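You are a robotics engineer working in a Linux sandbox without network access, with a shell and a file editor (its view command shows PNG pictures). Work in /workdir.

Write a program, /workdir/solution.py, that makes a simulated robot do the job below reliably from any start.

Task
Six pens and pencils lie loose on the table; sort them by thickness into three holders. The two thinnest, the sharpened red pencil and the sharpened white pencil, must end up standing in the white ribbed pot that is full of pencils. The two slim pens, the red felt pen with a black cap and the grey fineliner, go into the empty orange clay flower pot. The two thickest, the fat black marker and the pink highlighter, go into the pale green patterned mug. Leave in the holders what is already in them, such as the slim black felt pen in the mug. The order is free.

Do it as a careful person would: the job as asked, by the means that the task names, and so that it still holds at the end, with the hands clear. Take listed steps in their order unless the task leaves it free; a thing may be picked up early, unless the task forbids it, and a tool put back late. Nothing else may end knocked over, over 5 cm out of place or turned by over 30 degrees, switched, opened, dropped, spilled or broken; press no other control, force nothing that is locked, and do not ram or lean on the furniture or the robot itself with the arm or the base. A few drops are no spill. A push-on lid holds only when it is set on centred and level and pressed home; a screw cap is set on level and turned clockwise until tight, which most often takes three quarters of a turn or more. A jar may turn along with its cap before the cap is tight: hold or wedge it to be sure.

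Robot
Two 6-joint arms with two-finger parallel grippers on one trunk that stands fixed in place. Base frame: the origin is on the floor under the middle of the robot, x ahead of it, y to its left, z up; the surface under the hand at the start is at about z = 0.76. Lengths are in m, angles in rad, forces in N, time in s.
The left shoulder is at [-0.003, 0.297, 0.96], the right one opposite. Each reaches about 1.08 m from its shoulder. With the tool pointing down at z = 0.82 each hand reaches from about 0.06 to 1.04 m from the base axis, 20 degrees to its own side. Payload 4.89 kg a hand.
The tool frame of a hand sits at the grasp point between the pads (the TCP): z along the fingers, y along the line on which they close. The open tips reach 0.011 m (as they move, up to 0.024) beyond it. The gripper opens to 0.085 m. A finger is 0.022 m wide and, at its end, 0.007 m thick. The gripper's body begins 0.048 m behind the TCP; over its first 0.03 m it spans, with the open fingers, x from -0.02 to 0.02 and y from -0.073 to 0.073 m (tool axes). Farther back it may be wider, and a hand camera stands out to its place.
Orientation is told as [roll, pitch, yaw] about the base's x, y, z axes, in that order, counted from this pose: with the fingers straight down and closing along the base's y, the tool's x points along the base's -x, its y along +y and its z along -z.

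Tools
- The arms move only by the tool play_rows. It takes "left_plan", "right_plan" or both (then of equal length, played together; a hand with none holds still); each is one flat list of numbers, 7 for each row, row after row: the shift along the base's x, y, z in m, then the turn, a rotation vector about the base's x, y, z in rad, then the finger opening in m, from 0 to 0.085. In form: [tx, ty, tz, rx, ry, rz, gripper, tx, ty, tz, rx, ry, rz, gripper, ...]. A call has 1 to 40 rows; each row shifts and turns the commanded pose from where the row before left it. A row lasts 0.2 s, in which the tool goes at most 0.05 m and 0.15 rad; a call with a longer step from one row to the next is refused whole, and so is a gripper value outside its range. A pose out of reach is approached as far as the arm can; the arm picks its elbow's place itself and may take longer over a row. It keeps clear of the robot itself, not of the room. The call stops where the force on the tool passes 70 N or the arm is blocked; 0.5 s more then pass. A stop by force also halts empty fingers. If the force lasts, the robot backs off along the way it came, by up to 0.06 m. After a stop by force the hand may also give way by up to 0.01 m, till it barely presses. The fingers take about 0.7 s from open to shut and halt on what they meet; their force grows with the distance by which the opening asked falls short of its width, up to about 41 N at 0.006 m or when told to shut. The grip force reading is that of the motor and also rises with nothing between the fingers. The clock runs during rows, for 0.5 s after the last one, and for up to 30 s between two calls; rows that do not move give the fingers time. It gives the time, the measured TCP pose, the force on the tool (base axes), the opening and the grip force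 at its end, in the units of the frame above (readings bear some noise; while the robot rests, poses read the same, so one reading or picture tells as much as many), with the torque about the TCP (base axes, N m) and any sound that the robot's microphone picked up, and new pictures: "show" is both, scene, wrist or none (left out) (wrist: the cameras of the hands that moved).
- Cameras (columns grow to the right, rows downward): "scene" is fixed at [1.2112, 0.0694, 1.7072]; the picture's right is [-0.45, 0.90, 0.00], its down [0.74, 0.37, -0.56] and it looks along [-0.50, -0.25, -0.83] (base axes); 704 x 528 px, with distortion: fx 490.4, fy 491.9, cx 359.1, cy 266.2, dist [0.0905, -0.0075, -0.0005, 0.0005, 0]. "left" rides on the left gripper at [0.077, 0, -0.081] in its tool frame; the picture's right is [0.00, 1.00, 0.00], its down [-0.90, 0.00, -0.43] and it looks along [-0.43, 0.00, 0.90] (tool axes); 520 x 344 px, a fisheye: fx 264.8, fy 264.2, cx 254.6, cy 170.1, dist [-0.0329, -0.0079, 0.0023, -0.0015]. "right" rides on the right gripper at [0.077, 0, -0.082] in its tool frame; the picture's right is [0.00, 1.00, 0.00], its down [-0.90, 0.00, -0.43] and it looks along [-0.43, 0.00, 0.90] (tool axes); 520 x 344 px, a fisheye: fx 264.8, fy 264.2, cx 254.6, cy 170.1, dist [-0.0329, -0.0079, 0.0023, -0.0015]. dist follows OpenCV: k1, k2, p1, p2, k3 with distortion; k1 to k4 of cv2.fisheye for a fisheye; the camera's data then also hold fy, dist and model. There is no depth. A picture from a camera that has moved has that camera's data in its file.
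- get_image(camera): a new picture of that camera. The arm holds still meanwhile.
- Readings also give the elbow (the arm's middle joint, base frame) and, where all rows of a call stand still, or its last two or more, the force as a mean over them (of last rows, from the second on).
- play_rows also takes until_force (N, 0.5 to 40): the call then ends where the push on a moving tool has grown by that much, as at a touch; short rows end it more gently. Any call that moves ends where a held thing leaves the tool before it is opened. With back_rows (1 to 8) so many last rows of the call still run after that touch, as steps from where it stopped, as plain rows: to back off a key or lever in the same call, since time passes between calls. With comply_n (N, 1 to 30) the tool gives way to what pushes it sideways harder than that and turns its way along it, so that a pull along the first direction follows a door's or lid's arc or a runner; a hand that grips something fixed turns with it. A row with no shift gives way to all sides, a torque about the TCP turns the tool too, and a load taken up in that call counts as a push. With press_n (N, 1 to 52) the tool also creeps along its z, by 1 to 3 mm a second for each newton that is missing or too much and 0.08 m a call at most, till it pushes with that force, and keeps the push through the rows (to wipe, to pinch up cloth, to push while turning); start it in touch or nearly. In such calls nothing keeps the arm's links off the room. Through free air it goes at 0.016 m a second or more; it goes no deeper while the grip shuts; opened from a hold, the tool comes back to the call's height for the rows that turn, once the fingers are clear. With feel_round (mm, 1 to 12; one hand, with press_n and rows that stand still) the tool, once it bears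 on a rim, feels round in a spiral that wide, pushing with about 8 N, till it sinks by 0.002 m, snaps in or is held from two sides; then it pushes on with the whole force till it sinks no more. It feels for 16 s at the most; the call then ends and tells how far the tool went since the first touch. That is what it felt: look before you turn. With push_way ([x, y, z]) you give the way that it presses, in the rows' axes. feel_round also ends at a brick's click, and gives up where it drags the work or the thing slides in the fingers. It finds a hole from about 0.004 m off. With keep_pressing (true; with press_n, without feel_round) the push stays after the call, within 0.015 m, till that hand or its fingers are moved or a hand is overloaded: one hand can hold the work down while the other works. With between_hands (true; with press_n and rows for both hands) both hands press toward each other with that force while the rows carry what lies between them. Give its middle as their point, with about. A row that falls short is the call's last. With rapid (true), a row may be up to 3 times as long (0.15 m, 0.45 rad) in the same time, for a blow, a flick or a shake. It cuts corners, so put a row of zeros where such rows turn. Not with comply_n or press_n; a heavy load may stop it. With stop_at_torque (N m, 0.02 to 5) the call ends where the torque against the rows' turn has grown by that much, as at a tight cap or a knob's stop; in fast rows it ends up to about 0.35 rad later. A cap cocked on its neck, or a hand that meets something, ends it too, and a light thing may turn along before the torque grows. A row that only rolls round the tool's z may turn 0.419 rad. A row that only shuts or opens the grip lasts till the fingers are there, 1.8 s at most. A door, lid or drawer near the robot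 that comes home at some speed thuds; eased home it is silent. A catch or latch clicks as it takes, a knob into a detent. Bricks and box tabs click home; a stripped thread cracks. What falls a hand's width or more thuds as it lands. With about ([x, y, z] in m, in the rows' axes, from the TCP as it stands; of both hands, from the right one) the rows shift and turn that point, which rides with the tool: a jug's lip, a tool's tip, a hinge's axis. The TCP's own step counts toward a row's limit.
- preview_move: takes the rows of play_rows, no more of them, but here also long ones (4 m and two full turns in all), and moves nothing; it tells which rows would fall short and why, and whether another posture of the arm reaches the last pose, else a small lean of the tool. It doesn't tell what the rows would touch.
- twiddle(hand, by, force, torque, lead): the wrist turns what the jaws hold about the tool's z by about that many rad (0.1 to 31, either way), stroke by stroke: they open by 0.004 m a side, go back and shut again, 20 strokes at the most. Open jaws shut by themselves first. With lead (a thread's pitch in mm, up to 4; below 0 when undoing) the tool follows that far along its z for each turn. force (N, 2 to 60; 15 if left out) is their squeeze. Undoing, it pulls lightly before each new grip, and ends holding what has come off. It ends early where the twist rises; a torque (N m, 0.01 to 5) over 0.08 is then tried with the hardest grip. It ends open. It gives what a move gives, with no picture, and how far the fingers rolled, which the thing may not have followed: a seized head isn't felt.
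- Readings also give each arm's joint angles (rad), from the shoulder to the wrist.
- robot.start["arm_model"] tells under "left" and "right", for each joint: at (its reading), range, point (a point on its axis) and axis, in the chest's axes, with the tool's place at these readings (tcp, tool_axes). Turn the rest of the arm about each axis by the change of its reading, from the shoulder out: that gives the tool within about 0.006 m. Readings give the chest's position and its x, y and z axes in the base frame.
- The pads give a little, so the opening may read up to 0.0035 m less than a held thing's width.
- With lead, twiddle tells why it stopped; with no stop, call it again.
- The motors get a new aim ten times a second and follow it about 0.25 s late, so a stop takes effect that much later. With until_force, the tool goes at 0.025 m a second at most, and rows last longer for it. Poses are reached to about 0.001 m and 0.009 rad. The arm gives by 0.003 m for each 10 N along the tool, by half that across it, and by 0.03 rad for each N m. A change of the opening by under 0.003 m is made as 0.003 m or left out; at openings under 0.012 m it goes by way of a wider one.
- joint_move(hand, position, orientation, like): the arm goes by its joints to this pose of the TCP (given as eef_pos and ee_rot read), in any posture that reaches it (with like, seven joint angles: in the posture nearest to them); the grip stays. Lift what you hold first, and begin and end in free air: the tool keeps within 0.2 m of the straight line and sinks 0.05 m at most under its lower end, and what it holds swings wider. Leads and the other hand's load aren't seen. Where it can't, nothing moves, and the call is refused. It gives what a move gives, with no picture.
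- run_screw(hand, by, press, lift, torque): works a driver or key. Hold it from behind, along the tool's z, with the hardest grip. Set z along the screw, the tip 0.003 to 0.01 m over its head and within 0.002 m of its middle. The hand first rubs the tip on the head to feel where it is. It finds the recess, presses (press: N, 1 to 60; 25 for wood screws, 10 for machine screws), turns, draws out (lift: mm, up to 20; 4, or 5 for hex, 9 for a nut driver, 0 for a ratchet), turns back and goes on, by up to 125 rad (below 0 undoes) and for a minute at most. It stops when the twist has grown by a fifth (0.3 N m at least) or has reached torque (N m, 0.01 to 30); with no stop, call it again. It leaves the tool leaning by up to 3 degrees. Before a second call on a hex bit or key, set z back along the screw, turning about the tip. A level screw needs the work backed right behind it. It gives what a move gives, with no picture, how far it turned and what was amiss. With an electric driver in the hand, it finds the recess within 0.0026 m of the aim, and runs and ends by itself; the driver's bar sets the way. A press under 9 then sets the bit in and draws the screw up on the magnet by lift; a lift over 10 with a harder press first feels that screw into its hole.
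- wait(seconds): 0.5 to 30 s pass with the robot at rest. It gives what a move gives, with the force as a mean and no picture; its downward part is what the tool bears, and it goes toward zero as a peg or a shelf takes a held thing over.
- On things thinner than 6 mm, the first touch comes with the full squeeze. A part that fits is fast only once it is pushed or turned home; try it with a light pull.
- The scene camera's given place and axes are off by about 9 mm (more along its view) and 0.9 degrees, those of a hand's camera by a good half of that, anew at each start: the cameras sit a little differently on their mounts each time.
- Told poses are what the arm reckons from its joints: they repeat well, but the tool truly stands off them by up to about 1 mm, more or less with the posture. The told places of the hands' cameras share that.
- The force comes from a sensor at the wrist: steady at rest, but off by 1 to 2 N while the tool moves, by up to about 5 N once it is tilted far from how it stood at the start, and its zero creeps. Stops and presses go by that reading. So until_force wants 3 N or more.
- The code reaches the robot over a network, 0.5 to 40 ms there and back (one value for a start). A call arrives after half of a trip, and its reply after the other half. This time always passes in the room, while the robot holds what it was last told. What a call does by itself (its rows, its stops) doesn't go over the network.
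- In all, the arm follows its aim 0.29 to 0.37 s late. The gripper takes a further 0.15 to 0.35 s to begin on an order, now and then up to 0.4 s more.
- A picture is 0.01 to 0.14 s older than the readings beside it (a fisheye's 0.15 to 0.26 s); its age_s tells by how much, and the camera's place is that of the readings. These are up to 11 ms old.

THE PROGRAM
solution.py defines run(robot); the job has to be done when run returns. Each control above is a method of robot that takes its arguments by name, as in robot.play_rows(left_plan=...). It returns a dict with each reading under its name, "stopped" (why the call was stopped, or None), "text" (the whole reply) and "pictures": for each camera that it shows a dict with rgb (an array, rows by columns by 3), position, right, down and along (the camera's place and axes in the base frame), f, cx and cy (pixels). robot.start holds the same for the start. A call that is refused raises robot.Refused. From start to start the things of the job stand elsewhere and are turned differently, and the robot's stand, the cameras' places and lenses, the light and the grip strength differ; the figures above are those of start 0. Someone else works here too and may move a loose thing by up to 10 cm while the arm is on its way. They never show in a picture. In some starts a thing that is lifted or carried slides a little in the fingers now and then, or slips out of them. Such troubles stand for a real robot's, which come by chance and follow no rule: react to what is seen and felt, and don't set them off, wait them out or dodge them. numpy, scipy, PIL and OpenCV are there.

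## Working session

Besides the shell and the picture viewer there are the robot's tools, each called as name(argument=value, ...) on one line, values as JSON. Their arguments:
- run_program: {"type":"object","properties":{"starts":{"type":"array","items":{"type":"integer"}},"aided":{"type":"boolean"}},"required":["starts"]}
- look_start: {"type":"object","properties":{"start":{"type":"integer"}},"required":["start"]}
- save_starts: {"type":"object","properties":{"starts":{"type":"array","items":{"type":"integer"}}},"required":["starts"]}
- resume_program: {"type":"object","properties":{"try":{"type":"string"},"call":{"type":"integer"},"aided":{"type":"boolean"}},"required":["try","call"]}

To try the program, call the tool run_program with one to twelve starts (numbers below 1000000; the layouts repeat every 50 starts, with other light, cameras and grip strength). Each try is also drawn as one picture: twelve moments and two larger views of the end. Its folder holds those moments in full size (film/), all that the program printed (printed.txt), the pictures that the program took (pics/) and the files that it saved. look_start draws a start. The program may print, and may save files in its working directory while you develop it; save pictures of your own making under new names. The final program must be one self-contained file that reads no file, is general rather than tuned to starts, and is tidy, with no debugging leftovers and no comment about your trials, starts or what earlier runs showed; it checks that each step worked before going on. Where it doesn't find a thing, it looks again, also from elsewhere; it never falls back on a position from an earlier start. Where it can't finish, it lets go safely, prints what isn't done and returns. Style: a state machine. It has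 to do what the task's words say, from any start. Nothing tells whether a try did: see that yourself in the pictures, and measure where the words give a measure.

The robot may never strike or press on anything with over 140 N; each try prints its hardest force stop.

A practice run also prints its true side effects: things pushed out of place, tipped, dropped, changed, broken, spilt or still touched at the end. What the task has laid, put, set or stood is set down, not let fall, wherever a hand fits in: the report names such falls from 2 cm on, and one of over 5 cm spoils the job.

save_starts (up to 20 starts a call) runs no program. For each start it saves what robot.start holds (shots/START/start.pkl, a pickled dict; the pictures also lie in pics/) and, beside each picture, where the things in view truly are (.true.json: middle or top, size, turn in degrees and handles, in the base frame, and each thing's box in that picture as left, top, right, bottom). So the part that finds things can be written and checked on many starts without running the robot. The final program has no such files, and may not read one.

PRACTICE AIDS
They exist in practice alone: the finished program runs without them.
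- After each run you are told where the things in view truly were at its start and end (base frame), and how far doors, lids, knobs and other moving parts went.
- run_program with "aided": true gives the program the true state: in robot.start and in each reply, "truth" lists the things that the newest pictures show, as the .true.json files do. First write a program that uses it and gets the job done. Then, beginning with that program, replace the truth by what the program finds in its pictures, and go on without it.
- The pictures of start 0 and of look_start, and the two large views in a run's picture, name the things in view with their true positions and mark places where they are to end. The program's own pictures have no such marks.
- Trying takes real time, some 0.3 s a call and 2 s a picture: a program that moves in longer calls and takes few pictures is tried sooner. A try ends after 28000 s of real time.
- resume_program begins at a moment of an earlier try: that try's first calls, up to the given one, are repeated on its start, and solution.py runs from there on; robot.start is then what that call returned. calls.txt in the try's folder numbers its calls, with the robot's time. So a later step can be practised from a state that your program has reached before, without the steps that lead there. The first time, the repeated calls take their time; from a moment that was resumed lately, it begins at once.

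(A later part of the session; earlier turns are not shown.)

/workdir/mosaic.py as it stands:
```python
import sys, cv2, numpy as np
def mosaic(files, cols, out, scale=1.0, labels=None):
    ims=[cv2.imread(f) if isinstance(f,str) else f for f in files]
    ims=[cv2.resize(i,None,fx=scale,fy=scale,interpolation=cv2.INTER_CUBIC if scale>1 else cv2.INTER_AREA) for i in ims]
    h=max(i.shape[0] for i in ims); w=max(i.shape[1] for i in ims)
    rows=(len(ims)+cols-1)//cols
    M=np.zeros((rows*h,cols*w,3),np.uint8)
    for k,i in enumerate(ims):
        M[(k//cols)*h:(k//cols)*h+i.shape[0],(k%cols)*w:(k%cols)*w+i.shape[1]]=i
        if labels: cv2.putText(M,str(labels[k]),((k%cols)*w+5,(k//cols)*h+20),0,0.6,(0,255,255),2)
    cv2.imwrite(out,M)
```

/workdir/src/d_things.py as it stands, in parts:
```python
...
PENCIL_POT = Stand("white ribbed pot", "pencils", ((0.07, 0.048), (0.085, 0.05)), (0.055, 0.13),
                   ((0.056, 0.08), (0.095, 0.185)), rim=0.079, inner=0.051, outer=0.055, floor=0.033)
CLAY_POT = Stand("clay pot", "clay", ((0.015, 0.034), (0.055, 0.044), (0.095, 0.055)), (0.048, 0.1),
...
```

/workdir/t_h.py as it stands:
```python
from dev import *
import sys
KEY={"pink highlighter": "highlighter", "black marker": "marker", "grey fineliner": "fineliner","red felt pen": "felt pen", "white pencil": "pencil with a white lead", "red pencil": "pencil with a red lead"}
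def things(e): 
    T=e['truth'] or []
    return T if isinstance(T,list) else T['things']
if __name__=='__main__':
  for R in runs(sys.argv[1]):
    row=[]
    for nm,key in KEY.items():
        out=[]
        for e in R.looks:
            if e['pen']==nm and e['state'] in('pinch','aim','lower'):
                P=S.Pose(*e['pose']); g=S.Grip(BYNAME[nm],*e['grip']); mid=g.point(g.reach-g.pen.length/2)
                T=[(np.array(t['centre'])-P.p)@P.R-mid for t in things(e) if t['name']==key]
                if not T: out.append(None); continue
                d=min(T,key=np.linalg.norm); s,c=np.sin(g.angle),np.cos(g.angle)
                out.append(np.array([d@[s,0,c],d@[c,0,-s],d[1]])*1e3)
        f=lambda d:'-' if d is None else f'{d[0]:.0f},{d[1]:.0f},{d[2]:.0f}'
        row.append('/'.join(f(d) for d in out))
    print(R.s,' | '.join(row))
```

```bash
cd /workdir; cat src/e_contents.py src/f_plans.py
```

```text
# ---------------------------------------------------------------------------------- inside a holder

def clutter(view, holder):
    """How far each pixel shows a pen or an edge, not the plain table or the holder's plain wall."""
    light, red, blue = np.moveaxis(view.shades, -1, 0)
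    plain = ramp(light, -2.0, -1.65) * ramp(np.abs(red + 0.05), 0.26, 0.16) * ramp(np.abs(blue - 0.02), 0.2, 0.12)
    if holder is CLAY_POT:
        plain = np.maximum(plain, colour("clay", view.shades))
    slope = np.linalg.norm([ndimage.gaussian_gradient_magnitude(shade, 1.2) for shade in (light, red, blue)], axis=0)
    edges = cv2.morphologyEx(ramp(slope, 0.035, 0.07).astype(np.float32), cv2.MORPH_CLOSE,
                             cv2.getStructuringElement(cv2.MORPH_ELLIPSE, (9, 9)))
    return np.maximum(cv2.erode(edges, np.ones((3, 3), np.uint8)), 1 - plain).astype(np.float32)


class Contents:
    """What stands in a holder, as cells that look filled from all sides. Points count from its foot."""
    CELL = 0.0025
    SPAN, HEIGHT = 0.11, 0.21

    def __init__(self, holder, xy, views):
        across = np.arange(-self.SPAN, self.SPAN, self.CELL)
        self.cells = np.stack(np.meshgrid(across, across, np.arange(0, self.HEIGHT, self.CELL), indexing="ij"), -1)
        radius, height = np.hypot(self.cells[..., 0], self.cells[..., 1]), self.cells[..., 2]
        possible = (radius < holder.room(height) + np.maximum(height - holder.rim, 0)) & (height < holder.top)
        possible &= radius < holder.outline[-1][0]
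        points = self.cells[possible] + on_table(xy)
        total, count = 0.0, 0
        for view in views:
            visible = view.sees(points) & holder.shows(xy, points, view.origin)
            total = total + visible * np.log(0.02 + 0.98 * view.sample(clutter(view, holder), points))
            count = count + visible
        self.filled = np.zeros(possible.shape)
        self.filled[possible] = np.where(count > 0, np.exp(1.2 * total / np.maximum(count, 1)), 0.2)
        self.digest()

    def digest(self):
        self.crowding = ndimage.gaussian_filter(self.filled, 0.004 / self.CELL)
        solid = ndimage.gaussian_filter(self.filled, 0.8) > 0.5
        self.distance = ndimage.distance_transform_edt(~solid, self.CELL) if solid.any() else 1 + self.filled

    def felt_at(self, point):
        """Notes that a pen's tip met something here."""
        self.filled += 5.0 * (np.linalg.norm(self.cells - point, axis=-1) < 0.007)
        self.digest()

    def at(self, layer, points):
        cells = (points + [self.SPAN, self.SPAN, 0.0]) / self.CELL
        return ndimage.map_coordinates(layer, np.moveaxis(cells, -1, 0), order=1, mode="nearest")


# ---------------------------------------------------------------------------------- grips and plans

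TIP_GAP = 0.001             # between the fingertips' lowest corner and the table, once they are shut
GRIP_ANGLES = {45: 0.0, 38: 0.15, 55: 0.15, 65: 0.4, 32: 0.5}      # degrees, and how much each is disliked


def shortfall(gap, wanted):
    return np.maximum(1 - gap / wanted, 0.0) ** 2


@dataclass(frozen=True)
class Grip:
    """How a pen sits in the fingers; for a search the numbers may be arrays."""
    pen: Pen
    angle: float            # from the tool's z toward its x
    reach: float            # from the pinch to the end that goes first, the tip
    slant: float = 0.0      # out of the plane of the pads

    @property
    def axes(self):
        """Toward the tip, toward the camera's side of the pen, and across it; in the tool frame."""
        angle, slant = np.broadcast_arrays(self.angle, self.slant)
        along = np.stack([np.sin(angle) * np.cos(slant), np.sin(slant), np.cos(angle) * np.cos(slant)], -1)
        side = np.stack([np.cos(angle), np.zeros_like(angle), -np.sin(angle)], -1)
        return along, side, np.cross(along, side)

    def point(self, from_tip):
        """Points on the pen's axis, in the tool frame."""
        along, side, _ = self.axes
        past_pinch = np.asarray(self.reach - from_tip)[..., None]
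        return FINGERTIP_CORNER + (self.pen.radius - TIP_GAP) * side + past_pinch * along

    @property
    def tip(self):
        return self.point(0.0)

    @property
    def balls(self):
        centres = self.point(np.linspace(0.0, self.pen.length, 24))
        return np.c_[centres, np.full(len(centres), self.pen.radius)]

    def pose(self, tip, toward_tip, hand_side):
        """The tool's pose that puts the tip at a point, with the hand on one side of the pen."""
        turn = np.stack([toward_tip, hand_side, np.cross(toward_tip, hand_side)], -1) @ np.array(self.axes)
        return Pose(tip - turn @ self.tip, turn)


@dataclass
class Pick:
    """A way to take a lying pen: by which end (0 or 1), with the hand turned off its axis by skew."""
    grip: Grip
    end: int
    skew: float

    @property
    def opening(self):
        return 2 * self.grip.pen.radius + 0.018

    def pose(self, lying):
        pen, azimuth = self.grip.pen, lying.azimuth + (1 - self.end) * np.pi
        pinch = on_table(lying.xy, pen.radius) + (pen.length / 2 - self.grip.reach) * heading(azimuth)
        toward_tip = heading(azimuth + self.skew)
        return self.grip.pose(pinch + self.grip.reach * toward_tip, toward_tip, UP)


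LOOK_HEIGHT = 0.11


def plan_picks(body, hand, pen, lying, table, columns):
    """The ways in which this hand can take the pen, as (cost, pick), best first."""
    free, picks = table.free_space(pen, lying), []
    for (degrees, dislike), end, skew in product(GRIP_ANGLES.items(), (0, 1), (0.0, -0.14, 0.14)):
        pick = Pick(Grip(pen, np.radians(degrees), pen.length - pen.tails[end]), end, skew)
        poses = pick.pose(lying).shifted(np.array([[0.0], [0.05], [LOOK_HEIGHT]]) * UP)
        gap = body.clearance(hand, poses, columns, pick.opening, table=False).min()
        centres, radii, slack = body.balls(hand, poses, pick.opening)
        lowest = centres[0, :, 2] - radii - TABLE_Z
        aside = table.at(free, centres[:1, :, :2], outside=1.0)[0] - radii
        litter = (shortfall(np.maximum(aside, 0), 0.01) * ramp(lowest, 0.06, 0.0)).max()
        if gap > 0.004 and slack.min() > 0.04 and lowest[radii > 0.03].min() > 0.03:
            cost = dislike + 0.1 * end + 2 * abs(skew) + 3 * litter + 2 * shortfall(gap, 0.04)
            picks.append((cost + shortfall(slack.min(), 0.15), pick))
    return sorted(picks, key=lambda entry: entry[0])


@dataclass
class Berth:
    """Where a pen is to stand: the tool's pose with the tip on the floor, and the pen's upward axis."""
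    pose: Pose
    up: np.ndarray
    depth: float            # from where the tip is clear of everything in the holder to the floor
    cost: float

    def raised(self, by):
        return self.pose.shifted(by * self.up)


def release_opening(pen):
    return 2 * pen.radius + 0.008


def free_lines(pen, contents):
    """The lines down to a holder's floor that keep the pen best clear: their feet, axes and costs."""
    holder = pen.holder
    across = np.arange(-0.032, 0.033, 0.004)
    feet = grid(across, across).reshape(-1, 2)
    feet = np.c_[feet, np.full(len(feet), FLOOR_HEIGHT)]
    leans = grid(np.radians(np.arange(0, 360, 20.0)), np.radians([4.0, 9.0, 14.0, 19.0, 24.0])).reshape(-1, 2)
    feet, leans = np.repeat(feet, len(leans), 0), np.tile(leans, (len(feet), 1))
    ups = leaning(*leans.T)
    at_rim = feet + ups * (holder.rim - FLOOR_HEIGHT) / ups[:, 2:]
    foot_gap, rim_gap = (holder.room(p[:, 2]) - np.hypot(p[:, 0], p[:, 1]) - pen.radius for p in (feet, at_rim))
    fits = (foot_gap > 0.002) & (rim_gap > 0.005)
    feet, ups, at_rim, foot_gap, rim_gap = (a[fits] for a in (feet, ups, at_rim, foot_gap, rim_gap))
    line = feet[:, None] + np.arange(0.004, 0.2, 0.005)[:, None] * ups[:, None]
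    flank = unit(np.cross(ups, UP))
    crowding = np.max([contents.at(contents.crowding, line + pen.radius * side[:, None]).sum(1)
                       for side in (flank, -flank, np.cross(ups, flank), np.cross(flank, ups))], 0)
    ahead = dot(at_rim, unit(ups * [1, 1, 0]))
    topple = np.sqrt(ahead ** 2 + holder.inner ** 2 - dot(at_rim[:, :2], at_rim[:, :2])) - ahead - pen.radius
    cost = 0.5 * crowding + shortfall(foot_gap, 0.008) + 2 * shortfall(rim_gap, 0.013) + 10 * topple
    best = np.argsort(cost)[:min(np.sum(cost < cost.min() + 3.0), 2500)]
    return feet[best], ups[best], cost[best]


def plan_berths(body, hand, grip, xy, contents, lines, columns):
    """The ways in which this hand can stand the gripped pen on one of the lines, best first."""
    holder, opening = grip.pen.holder, release_opening(grip.pen)
    sides = heading(np.radians(np.arange(0, 360, 15.0)))
    feet, ups, cost = (np.repeat(part, len(sides), 0) for part in lines)
    sides = np.tile(sides, (len(lines[0]), 1))
    poses = grip.pose(on_table(xy) + feet, -ups, unit(sides - dot(sides, ups)[:, None] * ups))
    fingers = hand_balls(opening)
    fingers = fingers[fingers[:, 2] > -0.04]
    offsets = poses.carry(fingers[:, :3]) - on_table(xy)
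    slack = body.arms[hand].solve(poses)[1]
    rough = cost + 3 * shortfall((holder.wall_gap(offsets) - fingers[:, 3]).min(1), 0.01) + 100 * (slack < 0.04)
    rough += shortfall((contents.at(contents.distance, offsets) - fingers[:, 3]).min(1), 0.008)
    short_list = np.argsort(rough)[:5000]
    poses, ups, cost, slack = (part[short_list] for part in (poses, ups, cost, slack))

    depths = (holder.top + 0.012 - FLOOR_HEIGHT) / ups[:, 2]
    centres, radii, _ = body.balls(hand, poses, opening, NO_LOAD)
    offsets = centres - on_table(xy)
    wall = (holder.wall_gap(offsets) - radii).min(1)
    gaps = contents.at(contents.distance, offsets) - radii
    touch = np.where(np.abs(offsets[..., :2]).max(-1) < contents.SPAN, gaps, 1.0).min(1)
    room = body.clearance(hand, poses, columns, opening, NO_LOAD)
    for share in (0.5, 1.0):
        raised = poses.shifted(share * depths[:, None] * ups)
        room = np.minimum(room, body.clearance(hand, raised, columns, opening, grip.balls))
        slack = np.minimum(slack, body.arms[hand].solve(raised)[1])
    cost = cost + 3 * shortfall(wall, 0.01) + shortfall(touch, 0.008) + 2 * shortfall(room, 0.035)
    cost = np.where((wall > 0.002) & (room > 0.008) & (slack > 0.04), cost + shortfall(slack, 0.2), np.inf)
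    return [Berth(poses[i], ups[i], depths[i], cost[i]) for i in np.argsort(cost)[:40] if cost[i] < np.inf]


def camera_poses(target, outward, distances, aim):
    """Poses, of all rolls, whose camera sees the target along a ray given in the tool frame."""
    def frames(rays, rolls):
        first = unit(np.cross(rays, [0.0, 1.0, 0.0]))
        side = np.cos(rolls)[..., None] * first + np.sin(rolls)[..., None] * np.cross(rays, first)
        return np.stack([side, np.cross(rays, side), rays], -1)

    index, rolls, distances = np.array(list(product(range(len(outward)), np.radians(np.arange(0, 360, 20.0)),
                                                    distances))).T
    outward = outward[index.astype(int)]
    axes = frames(-outward, rolls) @ frames(unit(aim), np.array(0.0)).T
    return Pose(target + outward * distances[:, None] - axes @ LENS, axes), outward, distances
```

```bash
cd /workdir; cat src/g_held.py src/h_job.py src/z_dev.py
```

```text
# ---------------------------------------------------------------------------------- the pen in the fingers

SHADE_WEIGHTS = np.array([1.0, 3.0, 3.0], np.float32)


def fit_slant(view, pose, grip):
    """Turns a grip sideways until both edges of the pen lie on edges in the picture."""
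    slants, offsets = (part.reshape(-1, 1) for part in np.meshgrid(np.arange(-0.16, 0.16, 0.003),
                                                                   np.arange(-0.002, 0.0021, 0.0004)))
    trial = replace(grip, slant=slants)
    middles = trial.point(np.linspace(0.018, max(grip.reach - 0.026, 0.03), 30))
    steps = []
    for side in (-1, 1):
        inner, outer = (view.sample(view.shades, pose.carry(middles + (offsets + side * y)[..., None] * [0, 1, 0]))
                        for y in (grip.pen.radius - 0.001, grip.pen.radius + 0.001))
        steps.append(np.tanh(np.linalg.norm((inner - outer) * SHADE_WEIGHTS, axis=-1) / 2).mean(1))
    score = np.sqrt(steps[0] * steps[1])
    best = score > 0.97 * score.max()
    return replace(grip, slant=float(np.mean(slants[best] + offsets[best] / grip.reach)))


class Likeness:
    """The colours along a freshly taken pen, by which it is found again if it shifts in the fingers."""

    def __init__(self, view, pose, grip):
        self.stations = np.arange(0.002, grip.pen.length - 0.001, 0.001)
        self.shades = self.along(view, pose, grip)[0]

    def along(self, view, pose, grip):
        """The shades seen at the stations of a pen so gripped, and how many pixels each one spans."""
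        middles = grip.point(self.stations)
        lanes = [pose.carry(middles + [0.0, k * grip.pen.radius, 0.0]) for k in (-0.5, 0.0, 0.5)]
        spans = np.linalg.norm(np.gradient(view.project(lanes[1]), axis=-2), axis=-1)
        return np.mean([view.sample(view.shades, lane) for lane in lanes], 0), spans * view.frames(lanes[1])

    def refit(self, view, pose, grip):
        """The grip that matches a new picture best, and the share of the pen that matches (0 to 1)."""
        for degrees, metres in ((np.arange(-70, 36, 2.0), np.arange(-0.03, 0.03, 0.002)),
                                (np.arange(-2, 2.1, 0.25), np.arange(-0.002, 0.0021, 0.0005))):
            grip = fit_slant(view, pose, grip)
            turns, slides = (part.reshape(-1, 1) for part in np.meshgrid(np.radians(degrees), metres))
            shades, spans = self.along(view, pose, replace(grip, angle=grip.angle + turns, reach=grip.reach + slides))
            change = shades - self.shades
            change[..., 0] -= np.clip(np.median(change[..., 0], axis=1, keepdims=True), -0.9, 0.4)
            allowed = np.abs(self.shades) * [0.0, 0.35, 0.35] + [0.6, 0.1, 0.1]
            match = np.exp(-0.5 * np.sum((change / allowed) ** 2, -1))
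            score = np.sum((match - 0.4) * spans, 1) - np.hypot(turns / 0.15, slides / 0.003)[:, 0]
            i = score.argmax()
            grip = replace(grip, angle=grip.angle + turns[i, 0], reach=grip.reach + slides[i, 0])
        return grip, np.average(match[i], weights=spans[i] + 1e-9)


# ---------------------------------------------------------------------------------- the job

# Hand poses from which the table is surveyed: x, y, pitch and yaw (degrees), all at one height.
SURVEY_HEIGHT = 1.08
SURVEY = {"left": [(0.70, 0.20, 0, 20), (0.70, 0.48, 0, -20), (0.42, 0.22, 18, 0), (0.40, 0.52, 18, 0)],
          "right": [(0.72, -0.45, 0, 20), (0.74, -0.18, 0, -20), (0.42, -0.10, 18, 0), (0.40, -0.42, 18, 0)]}
MAX_TRIES = 4
LIKELY, CERTAIN = 0.35, 0.7


def parking(hand):
    return Pose.of([0.35, 0.6 * SIDE[hand], 1.1], [0.0, 0.0, 0.0])


class Job:
    """The state machine: each state is a method that does one step, checks it and returns the next."""

    def __init__(self, robot):
        self.robot, self.body = robot, Body(robot)
        self.cameras = {}
        self.stands, self.contents = {}, {}
        self.lying, self.maps = {}, {}
        self.placed, self.tries = set(), Counter()
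        self.hand = self.pen = self.pick = self.grip = self.berth = None

    def run(self):
        state = self.survey
        while state is not None:
            state = self.step(state)

    def step(self, state):
        try:
            return state()
        except (Blocked, self.robot.Refused) as trouble:
            print(f"{state.__name__}: {trouble}")
            return self.recover

    # ------------------------------------------------------------------------------ helpers

    def columns(self, but=None):
        return [(*xy, radius, TABLE_Z + height) for stand, xy in self.stands.items() if stand is not but
                for radius, height in stand.outline]

    def blinds(self):
        return [(*xy, stand.body[0], TABLE_Z + stand.body[1]) for stand, xy in self.stands.items()]

    def view(self, picture, hand):
        return View(picture, self.body.width(hand), self.cameras.get(hand, Camera()), self.body.load[hand])

    def look(self):
        return self.view(self.robot.get_image(camera=self.hand)["pictures"][self.hand], self.hand)

    def go(self, pose):
        self.body.travel(self.hand, pose, self.columns())

    def shift(self, by, stride=0.03):
        self.body.move(self.hand, [self.body.pose(self.hand).shifted(by)], stride)

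    def use(self, hand):
        """Makes this the working hand; the one that worked so far goes out of the way."""
        if self.hand not in (None, hand):
            self.go(parking(self.hand))
        self.hand = hand

    def holds_pen(self):
        return self.body.opening[self.hand] == 0 and abs(self.body.width(self.hand) - 2 * self.pen.radius) < 0.003

    def take_up(self, grip):
        self.grip = grip
        self.body.load[self.hand] = NO_LOAD if grip is None else grip.balls

    def views_round(self, holder):
        """Close views down into a holder, from several sides."""
        xy, arm = self.stands[holder], self.body.arms[self.hand]
        home = np.arctan2(*(arm.base[:2] - xy)[::-1])
        sides = grid(home + np.radians(np.arange(0, 360, 30.0)), np.radians([5.0, 13.0, 20.0, 28.0])).reshape(-1, 2)
        aim = [-0.22, 0.0 if self.grip is None else 0.35, 1.0]
        poses, outward, distances = camera_poses(on_table(xy, 0.07), leaning(*sides.T), (0.25, 0.29, 0.34), aim)
        cramped = np.where(self.body.clearance(self.hand, poses, self.columns()) > 0.025, 0.0, np.inf)
        angles, views = arm.solve(poses)[0], []
        wanted = [(0, 20), (90, 18), (0, 3), (180, 18), (270, 18)] if holder is PENCIL_POT else \
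            [(0, 20), (120, 16), (240, 16)]
        for azimuth, tilt in np.radians(wanted):
            motion = np.abs(angles - arm.solve(Pose.stack([self.body.pose(self.hand)]))[0]).sum(1)
            cost = cramped + np.linalg.norm(outward - leaning(home + azimuth, tilt), axis=1) + distances + 0.02 * motion
            for i in np.argsort(cost)[:6]:
                way = self.body.route(self.hand, poses[i], self.columns()) if cost[i] < np.inf else None
                if way is not None:
                    self.body.move(self.hand, way)
                    views.append(self.look())
                    break
        return views

    def examine(self, holder):
        """Measures where a holder stands and what is in it; gives the views, or None if it is not there."""
        for _ in range(2):
            views = self.views_round(holder)
            expected = self.stands[holder]
            xy = find_stand(holder, views, self.stands, expected)
            if xy is None or rim_scores(holder, views, xy[None])[0] < 0.3:
                return None
            self.stands[holder] = xy
            if np.linalg.norm(xy - expected) < 0.025:
                self.contents[holder] = Contents(holder, xy, views)
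                return views
        return None

    def find_near(self, views, xy):
        """Looks for the current pen round a point and notes where it lies; tells whether it is there."""
        table = TableMap(views, self.blinds(), xy - 0.22, xy + 0.22)
        matches = table.find(self.pen, [self.lying[self.pen]] if self.pen in self.lying else [])
        if not matches or matches[0].score < CERTAIN:
            return False
        self.lying[self.pen], self.maps[self.pen] = matches[0], table
        return True

    def still_near(self, before):
        """Whether the current pen lies about where it did; one that looks alike both ways keeps its heading."""
        now = self.lying[self.pen]
        if len(self.pen.bands) == 1 and np.cos(now.azimuth - before.azimuth) < 0:
            now.azimuth += np.pi
        return np.linalg.norm(now.xy - before.xy) < 0.012 and abs(wrap(now.azimuth - before.azimuth)) < 0.08

    # ------------------------------------------------------------------------------ states

    def survey(self):
        views = []
        for hand in sorted(SIDE, key=lambda h: h != (self.hand or "left")):
            self.use(hand)
            own = [] if hand in self.cameras else [View(self.robot.start["pictures"][hand], WIDE_OPEN, Camera())]
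            for x, y, pitch, yaw in SURVEY[hand]:
                self.go(Pose.of([x, y, SURVEY_HEIGHT], np.radians([0, pitch, yaw])))
                own.append(self.look())
            if hand not in self.cameras:
                self.cameras[hand] = calibrate(own)
                own = [View(view.picture, view.opening, self.cameras[hand]) for view in own]
            views += own
        self.stands, self.contents = {}, {}
        for stand in (PLANT, CLAY_POT, PENCIL_POT, MUG):
            xy = find_stand(stand, views, self.stands)
            if xy is not None:
                self.stands[stand] = xy
        table, self.lying = TableMap(views, self.blinds()), {}
        for pen in PENS:
            matches = table.find(pen)
            if matches and matches[0].score > (CERTAIN if pen in self.placed else LIKELY):
                self.lying[pen], self.maps[pen] = matches[0], table
        self.placed -= set(self.lying)
        return self.choose

    def choose(self):
        left = [pen for pen in PENS if pen not in self.placed and self.tries[pen] < MAX_TRIES]
        if not left:
            return self.finish
        self.pen = left[0]
        self.tries[self.pen] += 1
        if self.pen not in self.lying or self.pen.holder not in self.stands:
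            return self.survey
        self.use("left" if self.stands[self.pen.holder][1] > 0.05 else "right")
        if self.pen.holder not in self.contents and self.examine(self.pen.holder) is None:
            return self.survey
        return self.plan

    def plan(self):
        pen, holder = self.pen, self.pen.holder
        lines, berths, best = free_lines(pen, self.contents[holder]), {}, (np.inf, None)
        for cost, pick in plan_picks(self.body, self.hand, pen, self.lying[pen], self.maps[pen], self.columns()):
            if cost + lines[2][0] > best[0]:
                break
            if pick.grip not in berths:
                berths[pick.grip] = plan_berths(self.body, self.hand, pick.grip, self.stands[holder],
                                                self.contents[holder], lines, self.columns(but=holder))
            if berths[pick.grip] and cost + berths[pick.grip][0].cost < best[0]:
                best = (cost + berths[pick.grip][0].cost, pick)
        self.pick = best[1]
        if self.pick is None:
            raise Blocked(f"no way to take the {pen.name} to the {holder.name}")
        return self.approach

    def approach(self):
        self.body.opening[self.hand] = self.pick.opening
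        before = self.lying[self.pen]
        self.go(self.pick.pose(before).shifted(LOOK_HEIGHT * UP))
        if not self.find_near([self.look()], before.xy):
            return self.survey
        if not self.still_near(before):
            return self.plan
        before = self.lying[self.pen]
        self.body.move(self.hand, [self.pick.pose(before).shifted(0.025 * UP)], 0.03)
        if not (self.find_near([self.look()], before.xy) and self.still_near(before)):
            self.shift(LOOK_HEIGHT * UP)
            return self.plan
        return self.pinch

    def pinch(self):
        grasp = self.pick.pose(self.lying[self.pen])
        self.body.move(self.hand, [grasp.shifted(0.02 * UP)])
        short = self.body.feel(self.hand, grasp, -UP, 0.004)
        if short is None or short > 0.004:
            raise Blocked("the fingers did not find the table beside the pen")
        self.shift((TIP_GAP + 0.0007) * UP)
        self.body.set_fingers(self.hand, 0.0)
        if not self.holds_pen():
            raise Blocked(f"the fingers missed the {self.pen.name}")
        self.take_up(self.pick.grip)
        self.look()
        self.shift(0.06 * UP, 0.02)
        if not self.holds_pen():
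            raise Blocked(f"the {self.pen.name} did not come along")
        self.look()
        del self.lying[self.pen]
        return self.carry

    def carry(self):
        holder = self.pen.holder
        lines = free_lines(self.pen, self.contents[holder])
        for berth in plan_berths(self.body, self.hand, self.grip, self.stands[holder], self.contents[holder], lines,
                                 self.columns(but=holder)):
            way = self.body.route(self.hand, berth.raised(berth.depth), self.columns())
            if way is not None:
                self.berth = berth
                self.body.move(self.hand, way, 0.035)
                return self.aim
        raise Blocked(f"no way into the {holder.name}")

    def aim(self):
        self.look()
        return self.lower

    def lower(self):
        holder, berth = self.pen.holder, self.berth
        short = self.body.feel(self.hand, berth.pose, -berth.up, 0.012)
        if not self.holds_pen():
            raise Blocked(f"the {self.pen.name} left the fingers")
        self.look()
        if short is not None and short < 0.015:
            return self.release
        if short is not None:
            tip = self.body.pose(self.hand).carry(self.grip.tip[None])[0]
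            self.contents[holder].felt_at(tip - on_table(self.stands[holder]))
        self.body.move(self.hand, [berth.raised(berth.depth)], 0.015)
        raise Blocked("the pen did not reach the holder's floor")

    def release(self):
        self.body.set_fingers(self.hand, release_opening(self.pen))
        self.take_up(None)
        self.body.move(self.hand, [self.berth.raised(0.04)], 0.008)
        self.body.move(self.hand, [self.berth.raised(self.berth.depth)], 0.03)
        return self.confirm

    def confirm(self):
        del self.contents[self.pen.holder]
        views = self.examine(self.pen.holder)
        if views is None:
            return self.survey
        if not self.find_near(views, self.stands[self.pen.holder]):
            self.placed.add(self.pen)
        return self.choose

    def recover(self):
        if self.pen is not None and self.holds_pen():
            self.tries[self.pen] += 1
            if self.tries[self.pen] <= MAX_TRIES:
                return self.carry
            return self.finish
        self.take_up(None)
        self.body.set_fingers(self.hand, max(self.body.width(self.hand), 0.03))
        self.shift(0.1 * UP)
        return self.survey

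    def finish(self):
        self.go(parking(self.hand))
        for pen in PENS:
            if pen not in self.placed:
                print(f"Not done: the {pen.name} is not in the {pen.holder.name}.")
        return None


def run(robot):
    Job(robot).run()


# ======================================================================== development only
import pickle as _pickle, time as _time, traceback as _tb
_TRUE = {"pink highlighter": "highlighter", "black marker": "marker", "grey fineliner": "fineliner",
         "red felt pen": "felt pen", "white pencil": "pencil with a white lead", "red pencil": "pencil with a red lead"}
class _Spy:
    def __init__(self, robot):
        self._r, self.start, self.Refused, self.n, self.calls, self.state = robot, robot.start, robot.Refused, 0, [], ''
    def __getattr__(self, name):
        f = getattr(self._r, name)
        def call(**k):
            self.n += 1
            r = f(**k)
            self.calls.append(dict(n=self.n, name=name, state=self.state, stopped=r.get('stopped'), truth=r.get('truth'),
                                   reading={a: b for a, b in r.items() if a.startswith(('left_', 'right_', 'clock'))},
                                   text=r['text'] if name != 'get_image' and ('sound' in r['text'] or 'thud' in r['text'] or r.get('stopped')) else None))
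            return r
        return call
class _Dev(Job):
    def __init__(self, robot):
        Job.__init__(self, robot); self.log = []; self.lines = []; self.count = 0
    def say(self, text, loud=False):
        self.lines.append(f"[{self.robot.n}|{self.body.reading['clock']:.0f}s] {text}")
        if loud: print(self.lines[-1])
    def look(self):
        v = Job.look(self); P = self.body.pose(self.hand)
        self.log.append(dict(n=self.robot.n, state=self.robot.state, hand=self.hand, pen=self.pen and self.pen.name,
            pic={k: x for k, x in v.picture.items() if k != 'rgb'}, width=v.opening, load=v.load, pose=(P.p, P.R),
            grip=self.grip and (self.grip.angle, self.grip.reach), stands={k.name: x for k, x in self.stands.items()},
            berth=self.berth and (self.berth.pose.p, self.berth.pose.R, self.berth.up), truth=self.robot.calls[-1]['truth']))
        return v
    def step(self, state):
        self.robot.state = state.__name__; t = _time.process_time(); self.count += 1
        if self.count > 200: print('DEV: too many states'); return None
        nxt = Job.step(self, state); extra = ''
        if state.__name__ == 'plan' and self.pick: extra = f"a{np.degrees(self.pick.grip.angle):.0f} end{self.pick.end} skew{self.pick.skew}"
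        if state.__name__ == 'survey': extra = ' '.join(f"{p.name.split()[-1]}:{l.score:.2f}" for p, l in self.lying.items()) + ' ' + str({k.name: np.round(x, 3).tolist() for k, x in self.stands.items()})
        if state.__name__ == 'carry' and self.berth: extra = f"cost {self.berth.cost:.2f} up {np.round(self.berth.up, 2)}"
        if state.__name__ == 'lower': extra = f"short {(self.body.pose(self.hand).p - self.berth.pose.p) @ self.berth.up * 1e3:.1f} F {np.round(self.body.reading[self.hand + '_contact_force'], 1)}"
        if state.__name__ in ('pinch', 'aim') and self.grip: extra = f"w {self.body.width(self.hand) * 1e3:.1f} a{np.degrees(self.grip.angle):.1f} reach {self.grip.reach * 1e3:.1f}"
        self.say(f"{state.__name__} {self.pen and self.pen.name} -> {nxt and nxt.__name__} ({_time.process_time() - t:.1f}s) {extra}")
        return nxt
def run(robot):
    spy = _Spy(robot); job = _Dev(spy)
    try:
        job.run()
    except Exception:
        print(_tb.format_exc()[-1500:])
    finally:
        open('trace.txt', 'w').write('\n'.join(job.lines) + '\n')
        _pickle.dump(dict(looks=job.log, calls=spy.calls, cams={h: (c.mount, c.tint) for h, c in job.cameras.items()}), open('dev.pkl', 'wb'))
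        print('states', job.count, 'tries', [job.tries[p] for p in PENS])
```

```bash
cd /workdir; cat dev.py; echo ------; cat t_pot.py; echo -----; cat t_x.py; echo -----; cat potgeo.py | head -60; ls runs; ls runs/011* | head
```

```text
import pickle, glob, numpy as np, cv2, time, sys, types
np.set_printoptions(precision=4,suppress=True,linewidth=170)
def load(*parts):
    m=types.ModuleType('sol'); sys.modules['sol']=m
    src=''.join(open(f).read() for f in sorted(glob.glob('/workdir/src/[a-h]_*.py')))
    open('/tmp/sol.py','w').write(src)
    exec(compile(src,'/tmp/sol.py','exec'),m.__dict__); return m
S=load()
LOGS=sorted(glob.glob('/workdir/runs/00[67]_start*/log.pkl'),key=lambda f:int(f.split('start')[1].split('/')[0]))
def getlog(f): return pickle.load(open(f,'rb'))
def num(f): return int(f.split('start')[1].split('/')[0])
from mosaic import mosaic
import os
MOUNTS=pickle.load(open('/workdir/cams.pkl','rb')) if os.path.exists('/workdir/cams.pkl') else {}
LEN={'pencil with a red lead':.176,'pencil with a white lead':.133,'highlighter':.094,'marker':.126,'fineliner':.12,'felt pen':.12}
def truepen(s,name):
    import json
    for c in ['scene','left','right']:
        for t in json.load(open(f'/workdir/shots/{s}/pics/000_{c}.true.json'))['things']:
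            if t['name']==name and t['centre'][2]<0.78:
                if 'pencil' in name: a=S.heading(np.radians(t['yaw'])); c=np.array(t['centre'])
                else: a=S.heading(np.radians(t['yaw']+90)); c=np.array(t['centre'])-a*(LEN[name]-t['size'][2])/2
                return c,a
def trueholders(s):
    from truth import truth
    T=truth(s); t=T['mug with a seedling pattern']; st=np.array(T['round wooden stand']['centre'][:2])
    return {'mug':np.array(t['centre'][:2])-0.018*S.heading(np.radians(t['yaw']))[:2],'clay':np.array(T['new clay pot']['centre'][:2]),'pot':st+[-0.036,0.241],'plant':st}
def views(f,pred):
    return [S.View(e['pic'],e['width'],S.Camera(*MOUNTS[num(f),e['hand']])) for e in getlog(f) if e['hand']!='scene' and pred(e)]
PEN={'pencil with a red lead':5,'pencil with a white lead':4,'highlighter':0,'marker':1,'fineliner':2,'felt pen':3}

def stands(s):
    H=trueholders(s); return {S.MUG:H['mug'],S.CLAY_POT:H['clay'],S.PENCIL_POT:H['pot'],S.PLANT:H['plant']}
def blinds(st): return [(*xy,k.body[0],.76+k.body[1]) for k,xy in st.items()]
def columns(st,but=None): return [(*xy,r,.76+h) for k,xy in st.items() if k is not but for r,h in k.outline]
class Fake:
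    def __init__(self,s): self.start=pickle.load(open(f'/workdir/shots/{s}/start.pkl','rb'))
class Run:
    def __init__(self,d):
        self.d=d; D=pickle.load(open(d+'/dev.pkl','rb')); self.looks,self.calls,self.cams=D['looks'],D['calls'],D['cams']; self.s=int(d.split('start')[1])
        for e,f in zip(self.looks,[f for f in sorted(glob.glob(d+'/pics/*.png'),key=lambda f:int(os.path.basename(f).split('_')[0])) if '/000_' not in f]): e['file']=f
    def view(self,e,load=True):
        p=dict(e['pic']); p['rgb']=cv2.imread(e['file'])[...,::-1].copy()
        return S.View(p,e['width'],S.Camera(*self.cams[e['hand']]),e['load'] if load else ())
    def stands(self,e): return {k:e['stands'][k.name] for k in (S.PLANT,S.MUG,S.CLAY_POT,S.PENCIL_POT) if k.name in e['stands']}
BYNAME={p.name:p for p in S.PENS}
def runs(pat): return [Run(d) for d in sorted(glob.glob('/workdir/runs/'+pat)) if os.path.exists(d+'/dev.pkl')]
def bgr(v): return np.ascontiguousarray(v.picture['rgb'][...,::-1])
------
from dev import *
from t_h import things,KEY
import sys
P=pickle.load(open('potp.pkl','rb')); SEG=pickle.load(open('potseg.pkl','rb'))
def segdist(a,b,c,d):
    s=np.linspace(0,1,90)[:,None]; D=np.linalg.norm((a+s*(b-a))[:,None]-(c+s*(d-c))[None],axis=-1); i=np.unravel_index(D.argmin(),D.shape); return D.min(),(a+s[i[0]]*(b-a))[2]
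if __name__=='__main__':
  for R in [R for a in sys.argv[1:] for R in runs(a)]:
    o=S.on_table(trueholders(R.s%50)['pot']); out=[]; last={}
    for nm in('white pencil','red pencil'):
        L=[e for e in R.looks if e['state']=='lower' and e['pen']==nm]
        if not L: continue
        b=L[0]; up=b['berth'][2]; g=S.Grip(BYNAME[nm],*b['grip']); Pq=S.Pose(*b['berth'][:2]); tip=Pq.carry(g.tip[None])[0]-o
        mv={}
        for c in R.calls:
            if c['truth'] and b['n']-4<=c['n']<=b['n']+16:
                for t in things(c):
                    if t['name'] in P:
                        d=np.linalg.norm(np.array(t['centre'])-o-P[t['name']][0][0])*1e3
                        if d>2.5 and abs(d-last.get(t['name'],0))>2.5: mv.setdefault(t['name'].replace('pencil','').replace(' with a','').replace('lead','').replace('graphite','').strip(),[]).append(f"{d:.0f}@{c['n']-b['n']}"); last[t['name']]=d
        D=min((*segdist(tip,tip+up*0.19,*SEG[k]),k) for k in SEG)
        fin=[t for c in R.calls if c['truth'] for t in things(c) if t['name']==KEY[nm]]
        tilt=np.degrees(np.arccos(np.clip((fin[-1]['centre'][2]-0.7665)/(g.pen.length/2),0,1))) if fin else -1
        out.append(f"{nm[0]} ({tip[0]*1e3:.0f},{tip[1]*1e3:.0f}) t{np.degrees(np.arccos(up[2])):.0f} a{np.degrees(np.arctan2(up[1],up[0])):.0f} gap{D[0]*1e3-7:.0f} end{tilt:.0f} "+' '.join(k+':'+','.join(v) for k,v in mv.items()))
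    print(R.s,' | '.join(out))
-----
from dev import *
SEG=pickle.load(open('potseg.pkl','rb'))
R=runs('009_start5')[0]; L=[e for e in R.looks if e['state']=='choose' and e['pen']=='white pencil'][:5]; V=[R.view(e) for e in L]; o=S.on_table(trueholders(5)['pot'])
print(L[0]['stands']['white ribbed pot']-o[:2],[e for e in R.looks if e['state']=='aim' and e['pen']=='white pencil'][0]['stands']['white ribbed pot']-o[:2])
ims=[]
for v in [V[i] for i in (1,2,3,4)]:
    c=v.project(o+[0,0.025,0.07]); im=cv2.resize(cv2.getRectSubPix(bgr(v),(170,170),(float(c[0]),float(c[1]))),None,fx=4,fy=4,interpolation=cv2.INTER_CUBIC)
    im=(255*(im/255)**0.5).astype(np.uint8); f=lambda p:((v.project(o+p)-c+85)*4-0.5).astype(np.int32)
    for k,(a,b) in SEG.items():
        if a[1]+b[1]>0.005:
            for s in np.linspace(0,1,11): cv2.circle(im,tuple(map(int,f(a+s*(b-a)))),4 if s==0.5 else 2 if s>0 else 5,(0,255,0) if s else (0,0,255),-1 if s else 1)
            cv2.putText(im,k.split()[-2][:5],tuple(map(int,f(b))),0,.45,(255,0,0),1)
    ims.append(im)
mosaic(ims,2,'v/x.png',1)
-----
from dev import *
P=pickle.load(open('/workdir/potp.pkl','rb'))
def axis(t,origin):
    c=np.array(t['centre'])-origin; L=t['size'][0]; h=S.heading(np.radians(t['yaw'])); H=t['foot_top_z'][1]-t['foot_top_z'][0]; E=np.radians(np.arange(0,88,.25)); e=E[np.argmin(np.abs((L-0.001)*np.sin(E)+0.0035*np.cos(E)-H))]
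    if h[:2]@c[:2]<0: h=-h
    if 0: pass
    u=h*np.cos(e)+S.UP*np.sin(e); return c-u*L/2,c+u*L/2
SEG={}
for k,v in P.items():
    d,t=v[0]; SEG[k]=axis(t,np.array(t['centre'])-d)
if __name__=='__main__':
    ims=[]
    for z in (0.012,0.03,0.05,0.079,0.11,0.14):
        im=np.full((420,420,3),255,np.uint8); f=lambda p:(int(210+p[0]*2600),int(210-p[1]*2600))
        cv2.circle(im,(210,210),int(2600*S.PENCIL_POT.room(z)),(0,0,0),1)
        for k,(a,b) in SEG.items():
            cv2.line(im,f(a),f(b),(220,220,220),1)
        for k,(a,b) in SEG.items():
            s=(z-a[2])/(b[2]-a[2])
            if -0.02<s<1: cv2.circle(im,f(a+s*(b-a)),9,(0,0,200),-1)
        ims.append(im)
    R=runs('009_start8')[0]; H=trueholders(8)
    for e in [e for e in R.looks if e['state']=='choose' and e['pen']=='white pencil'][:3]:
        v=R.view(e); o=S.on_table(H['pot']); c=v.project(o+0.07*S.UP); im=cv2.resize(cv2.getRectSubPix(bgr(v),(210,210),(float(c[0]),float(c[1]))),None,fx=2,fy=2,interpolation=cv2.INTER_CUBIC)
        for k,(a,b) in SEG.items():
            u=((v.project(o+a+np.linspace(0,1,8)[:,None]*(b-a))-c+104.5)*2).astype(np.int32); cv2.polylines(im,[u],False,(0,255,0),1)
        ims.append(im)
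    mosaic(ims,3,'v/x.png',1,['12','30','50','79','110','140','','',''])
    for k,(a,b) in []: print(k[-22:],np.round(a*1e3),np.round(b*1e3),P[k][0][1]['tilt'],P[k][0][1]['foot_top_z'])
003_start0
004_start0
005_start0
006_start11
006_start4
007_start19
007_start2
007_start26
007_start29
007_start3
007_start33
007_start37
007_start7
008_start0
008_start2
008_start26
008_start4
009_start1
009_start10
009_start11
009_start12
009_start3
009_start5
009_start6
009_start7
009_start8
009_start9
010_start13
010_start14
010_start15
010_start16
010_start17
010_start18
010_start19
010_start20
011_start121
011_start2222
011_start30323
011_start424
011_start500525
011_start627
011_start728
011_start9829
runs/011_start121:
calls.txt
dev.pkl
film
film.png
pics
printed.txt
solution.py
trace.txt
```

View /workdir/v/x.png

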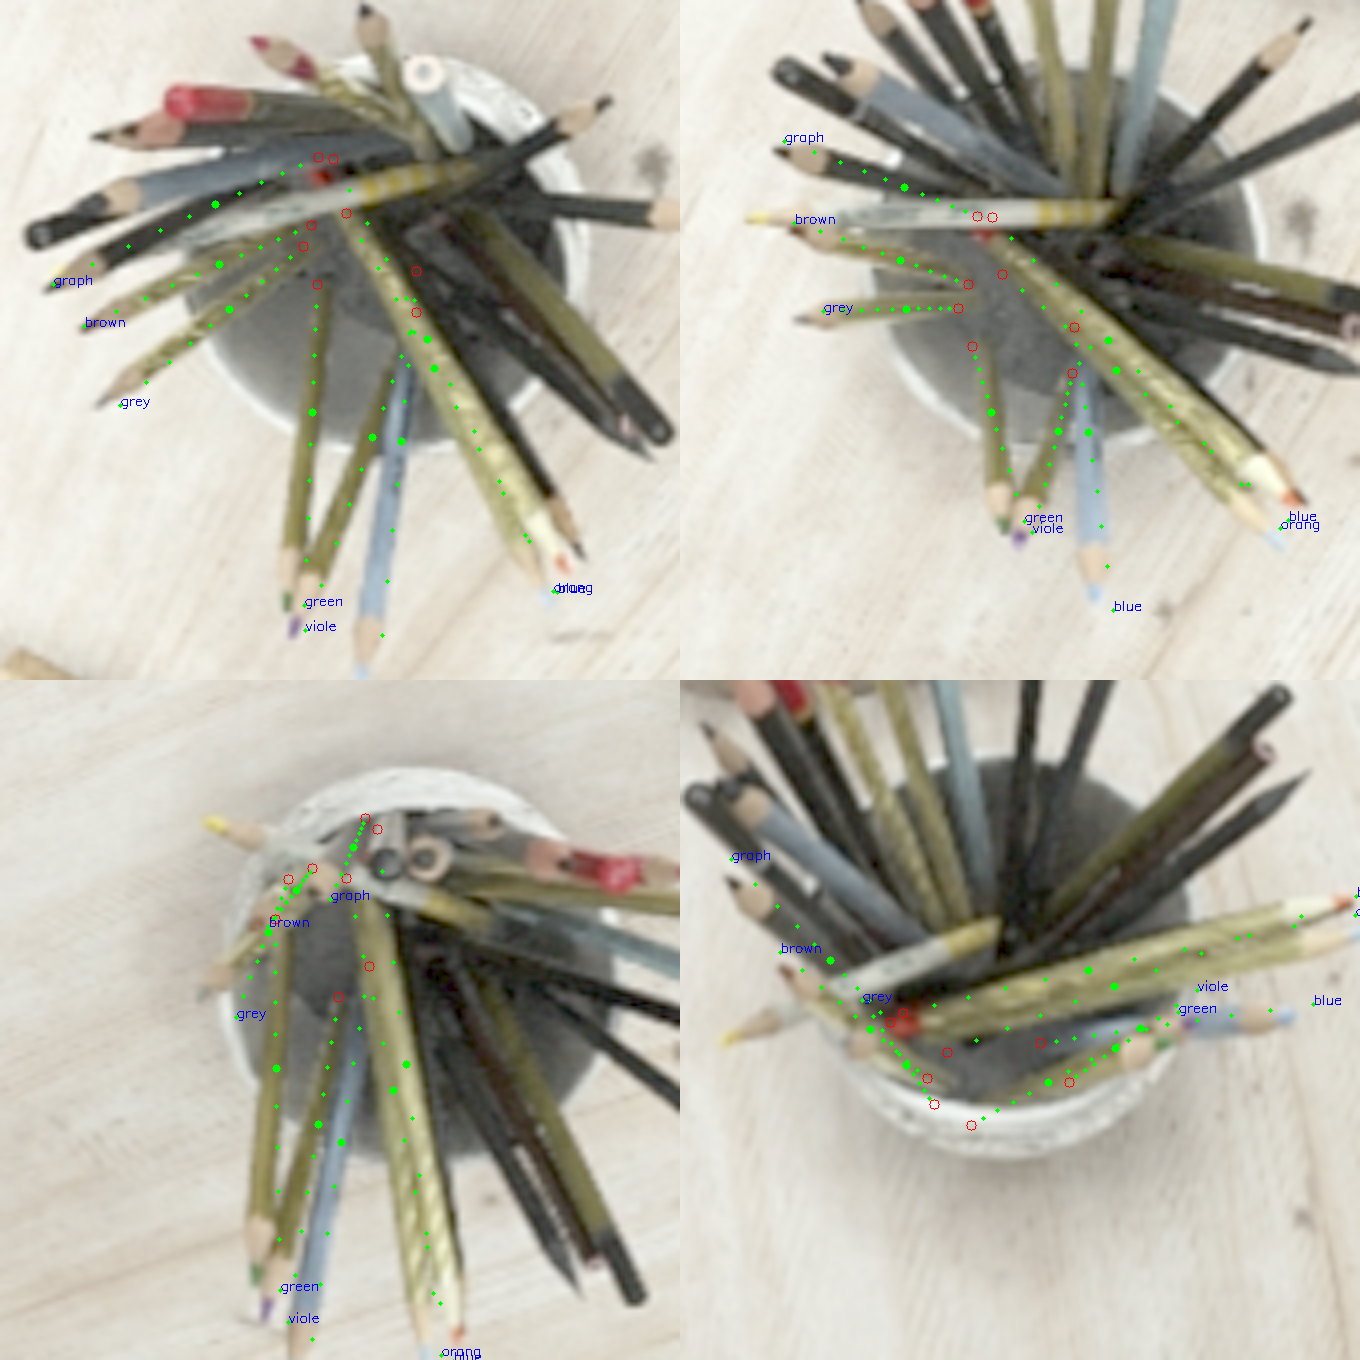

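```bash
cd /workdir; sed -i 's/floor=0.033)/floor=0.043)/; s/rim=0.079, inner=0.051/rim=0.079, inner=0.050/' src/d_things.py; cat t_h.py | head -30; python t_pot.py '009*' '011*' 2>&1 | cut -c1-230
```

```text
from dev import *
import sys
KEY={"pink highlighter": "highlighter", "black marker": "marker", "grey fineliner": "fineliner","red felt pen": "felt pen", "white pencil": "pencil with a white lead", "red pencil": "pencil with a red lead"}
def things(e): 
    T=e['truth'] or []
    return T if isinstance(T,list) else T['things']
if __name__=='__main__':
  for R in runs(sys.argv[1]):
    row=[]
    for nm,key in KEY.items():
        out=[]
        for e in R.looks:
            if e['pen']==nm and e['state'] in('pinch','aim','lower'):
                P=S.Pose(*e['pose']); g=S.Grip(BYNAME[nm],*e['grip']); mid=g.point(g.reach-g.pen.length/2)
                T=[(np.array(t['centre'])-P.p)@P.R-mid for t in things(e) if t['name']==key]
                if not T: out.append(None); continue
                d=min(T,key=np.linalg.norm); s,c=np.sin(g.angle),np.cos(g.angle)
                out.append(np.array([d@[s,0,c],d@[c,0,-s],d[1]])*1e3)
        f=lambda d:'-' if d is None else f'{d[0]:.0f},{d[1]:.0f},{d[2]:.0f}'
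        row.append('/'.join(f(d) for d in out))
    print(R.s,' | '.join(row))
1 w (-4,20) t14 a60 gap-1 end43  | r (-16,18) t19 a60 gap-4 end45 
10 w (12,21) t14 a80 gap-0 end20  | r (-6,17) t19 a80 gap-5 end28 green:3@-1
11 w (9,22) t14 a80 gap1 end46  | r (-10,28) t14 a80 gap-5 end16 violet:11@-2,23@-1 sky blue:10@-2,17@-1 green:14@-2,27@-1 grey:3@-1 light blue:6@-1
12 w (9,22) t14 a80 gap1 end20  | r (-7,17) t19 a80 gap-5 end45 violet:3@-2 green:4@-2 sky blue:4@-1
3 w (0,25) t14 a40 gap4 end43  | r (-10,8) t24 a80 gap-3 end46 green:3@2 grey:10@3 brown:4@3
5 w (6,16) t19 a60 gap-2 end20  | r (-10,20) t19 a60 gap-3 end30 
6 w (-7,23) t19 a40 gap-1 end35 grey:10@2 brown:4@2 | r (-12,19) t19 a60 gap-4 end45 sky blue:3@-1,6@2
7 w (1,25) t14 a60 gap1 end28 grey:10@2 brown:4@2 | r (-11,20) t19 a60 gap-3 end33 
8 w (5,13) t19 a80 gap-4 end25  | r (11,17) t14 a80 gap-4 end22 
9 w (2,14) t19 a60 gap-3 end25  | r (-22,11) t24 a60 gap-5 end44 violet:12@-1 green:17@-1 sky blue:12@-1
121 w (-8,22) t19 a40 gap-1 end33  | r (-19,12) t24 a60 gap-5 end44 violet:11@-1 green:15@-1 sky blue:9@-1
2222 w (-3,18) t19 a60 gap-2 end20  | r (-6,22) t14 a80 gap-2 end44 
30323 w (13,21) t14 a80 gap-0 end22  | r (-7,26) t14 a80 gap-5 end20 green:22@-1 violet:14@-1 sky blue:14@-1 light blue:3@1
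424 w (4,22) t14 a60 gap4 end20  | r (-8,15) t19 a80 gap-6 end31 
500525 w (5,23) t14 a60 gap4 end20  | r (-7,15) t19 a80 gap-6 end30 violet:11@-1 green:16@-1 sky blue:10@-1
627 w (14,21) t14 a80 gap-0 end22  | r (-6,25) t14 a80 gap-4 end16 violet:6@-2,27@-1 green:7@-2,28@-1 sky blue:5@-2,19@-1 n orange:4@-1 light blue:8@12
728 w (1,24) t14 a60 gap3 end41  | r (-11,8) t24 a80 gap-3 end30 violet:11@-2,16@-1 sky blue:10@-2,15@-1 green:15@-2,20@-1 grey:10@-1 brown:3@-1 n orange:6@-1 light blue:9@-1 charcoal:3@2 slate grey:5@6
9829 w (-7,23) t19 a40 gap-0 end42 grey:10@2 brown:4@2 | r (-10,19) t19 a60 gap-4 end45 sky blue:5@-1,8@2 grey:13@-1 brown:7@-1 eight-b:4@3
```

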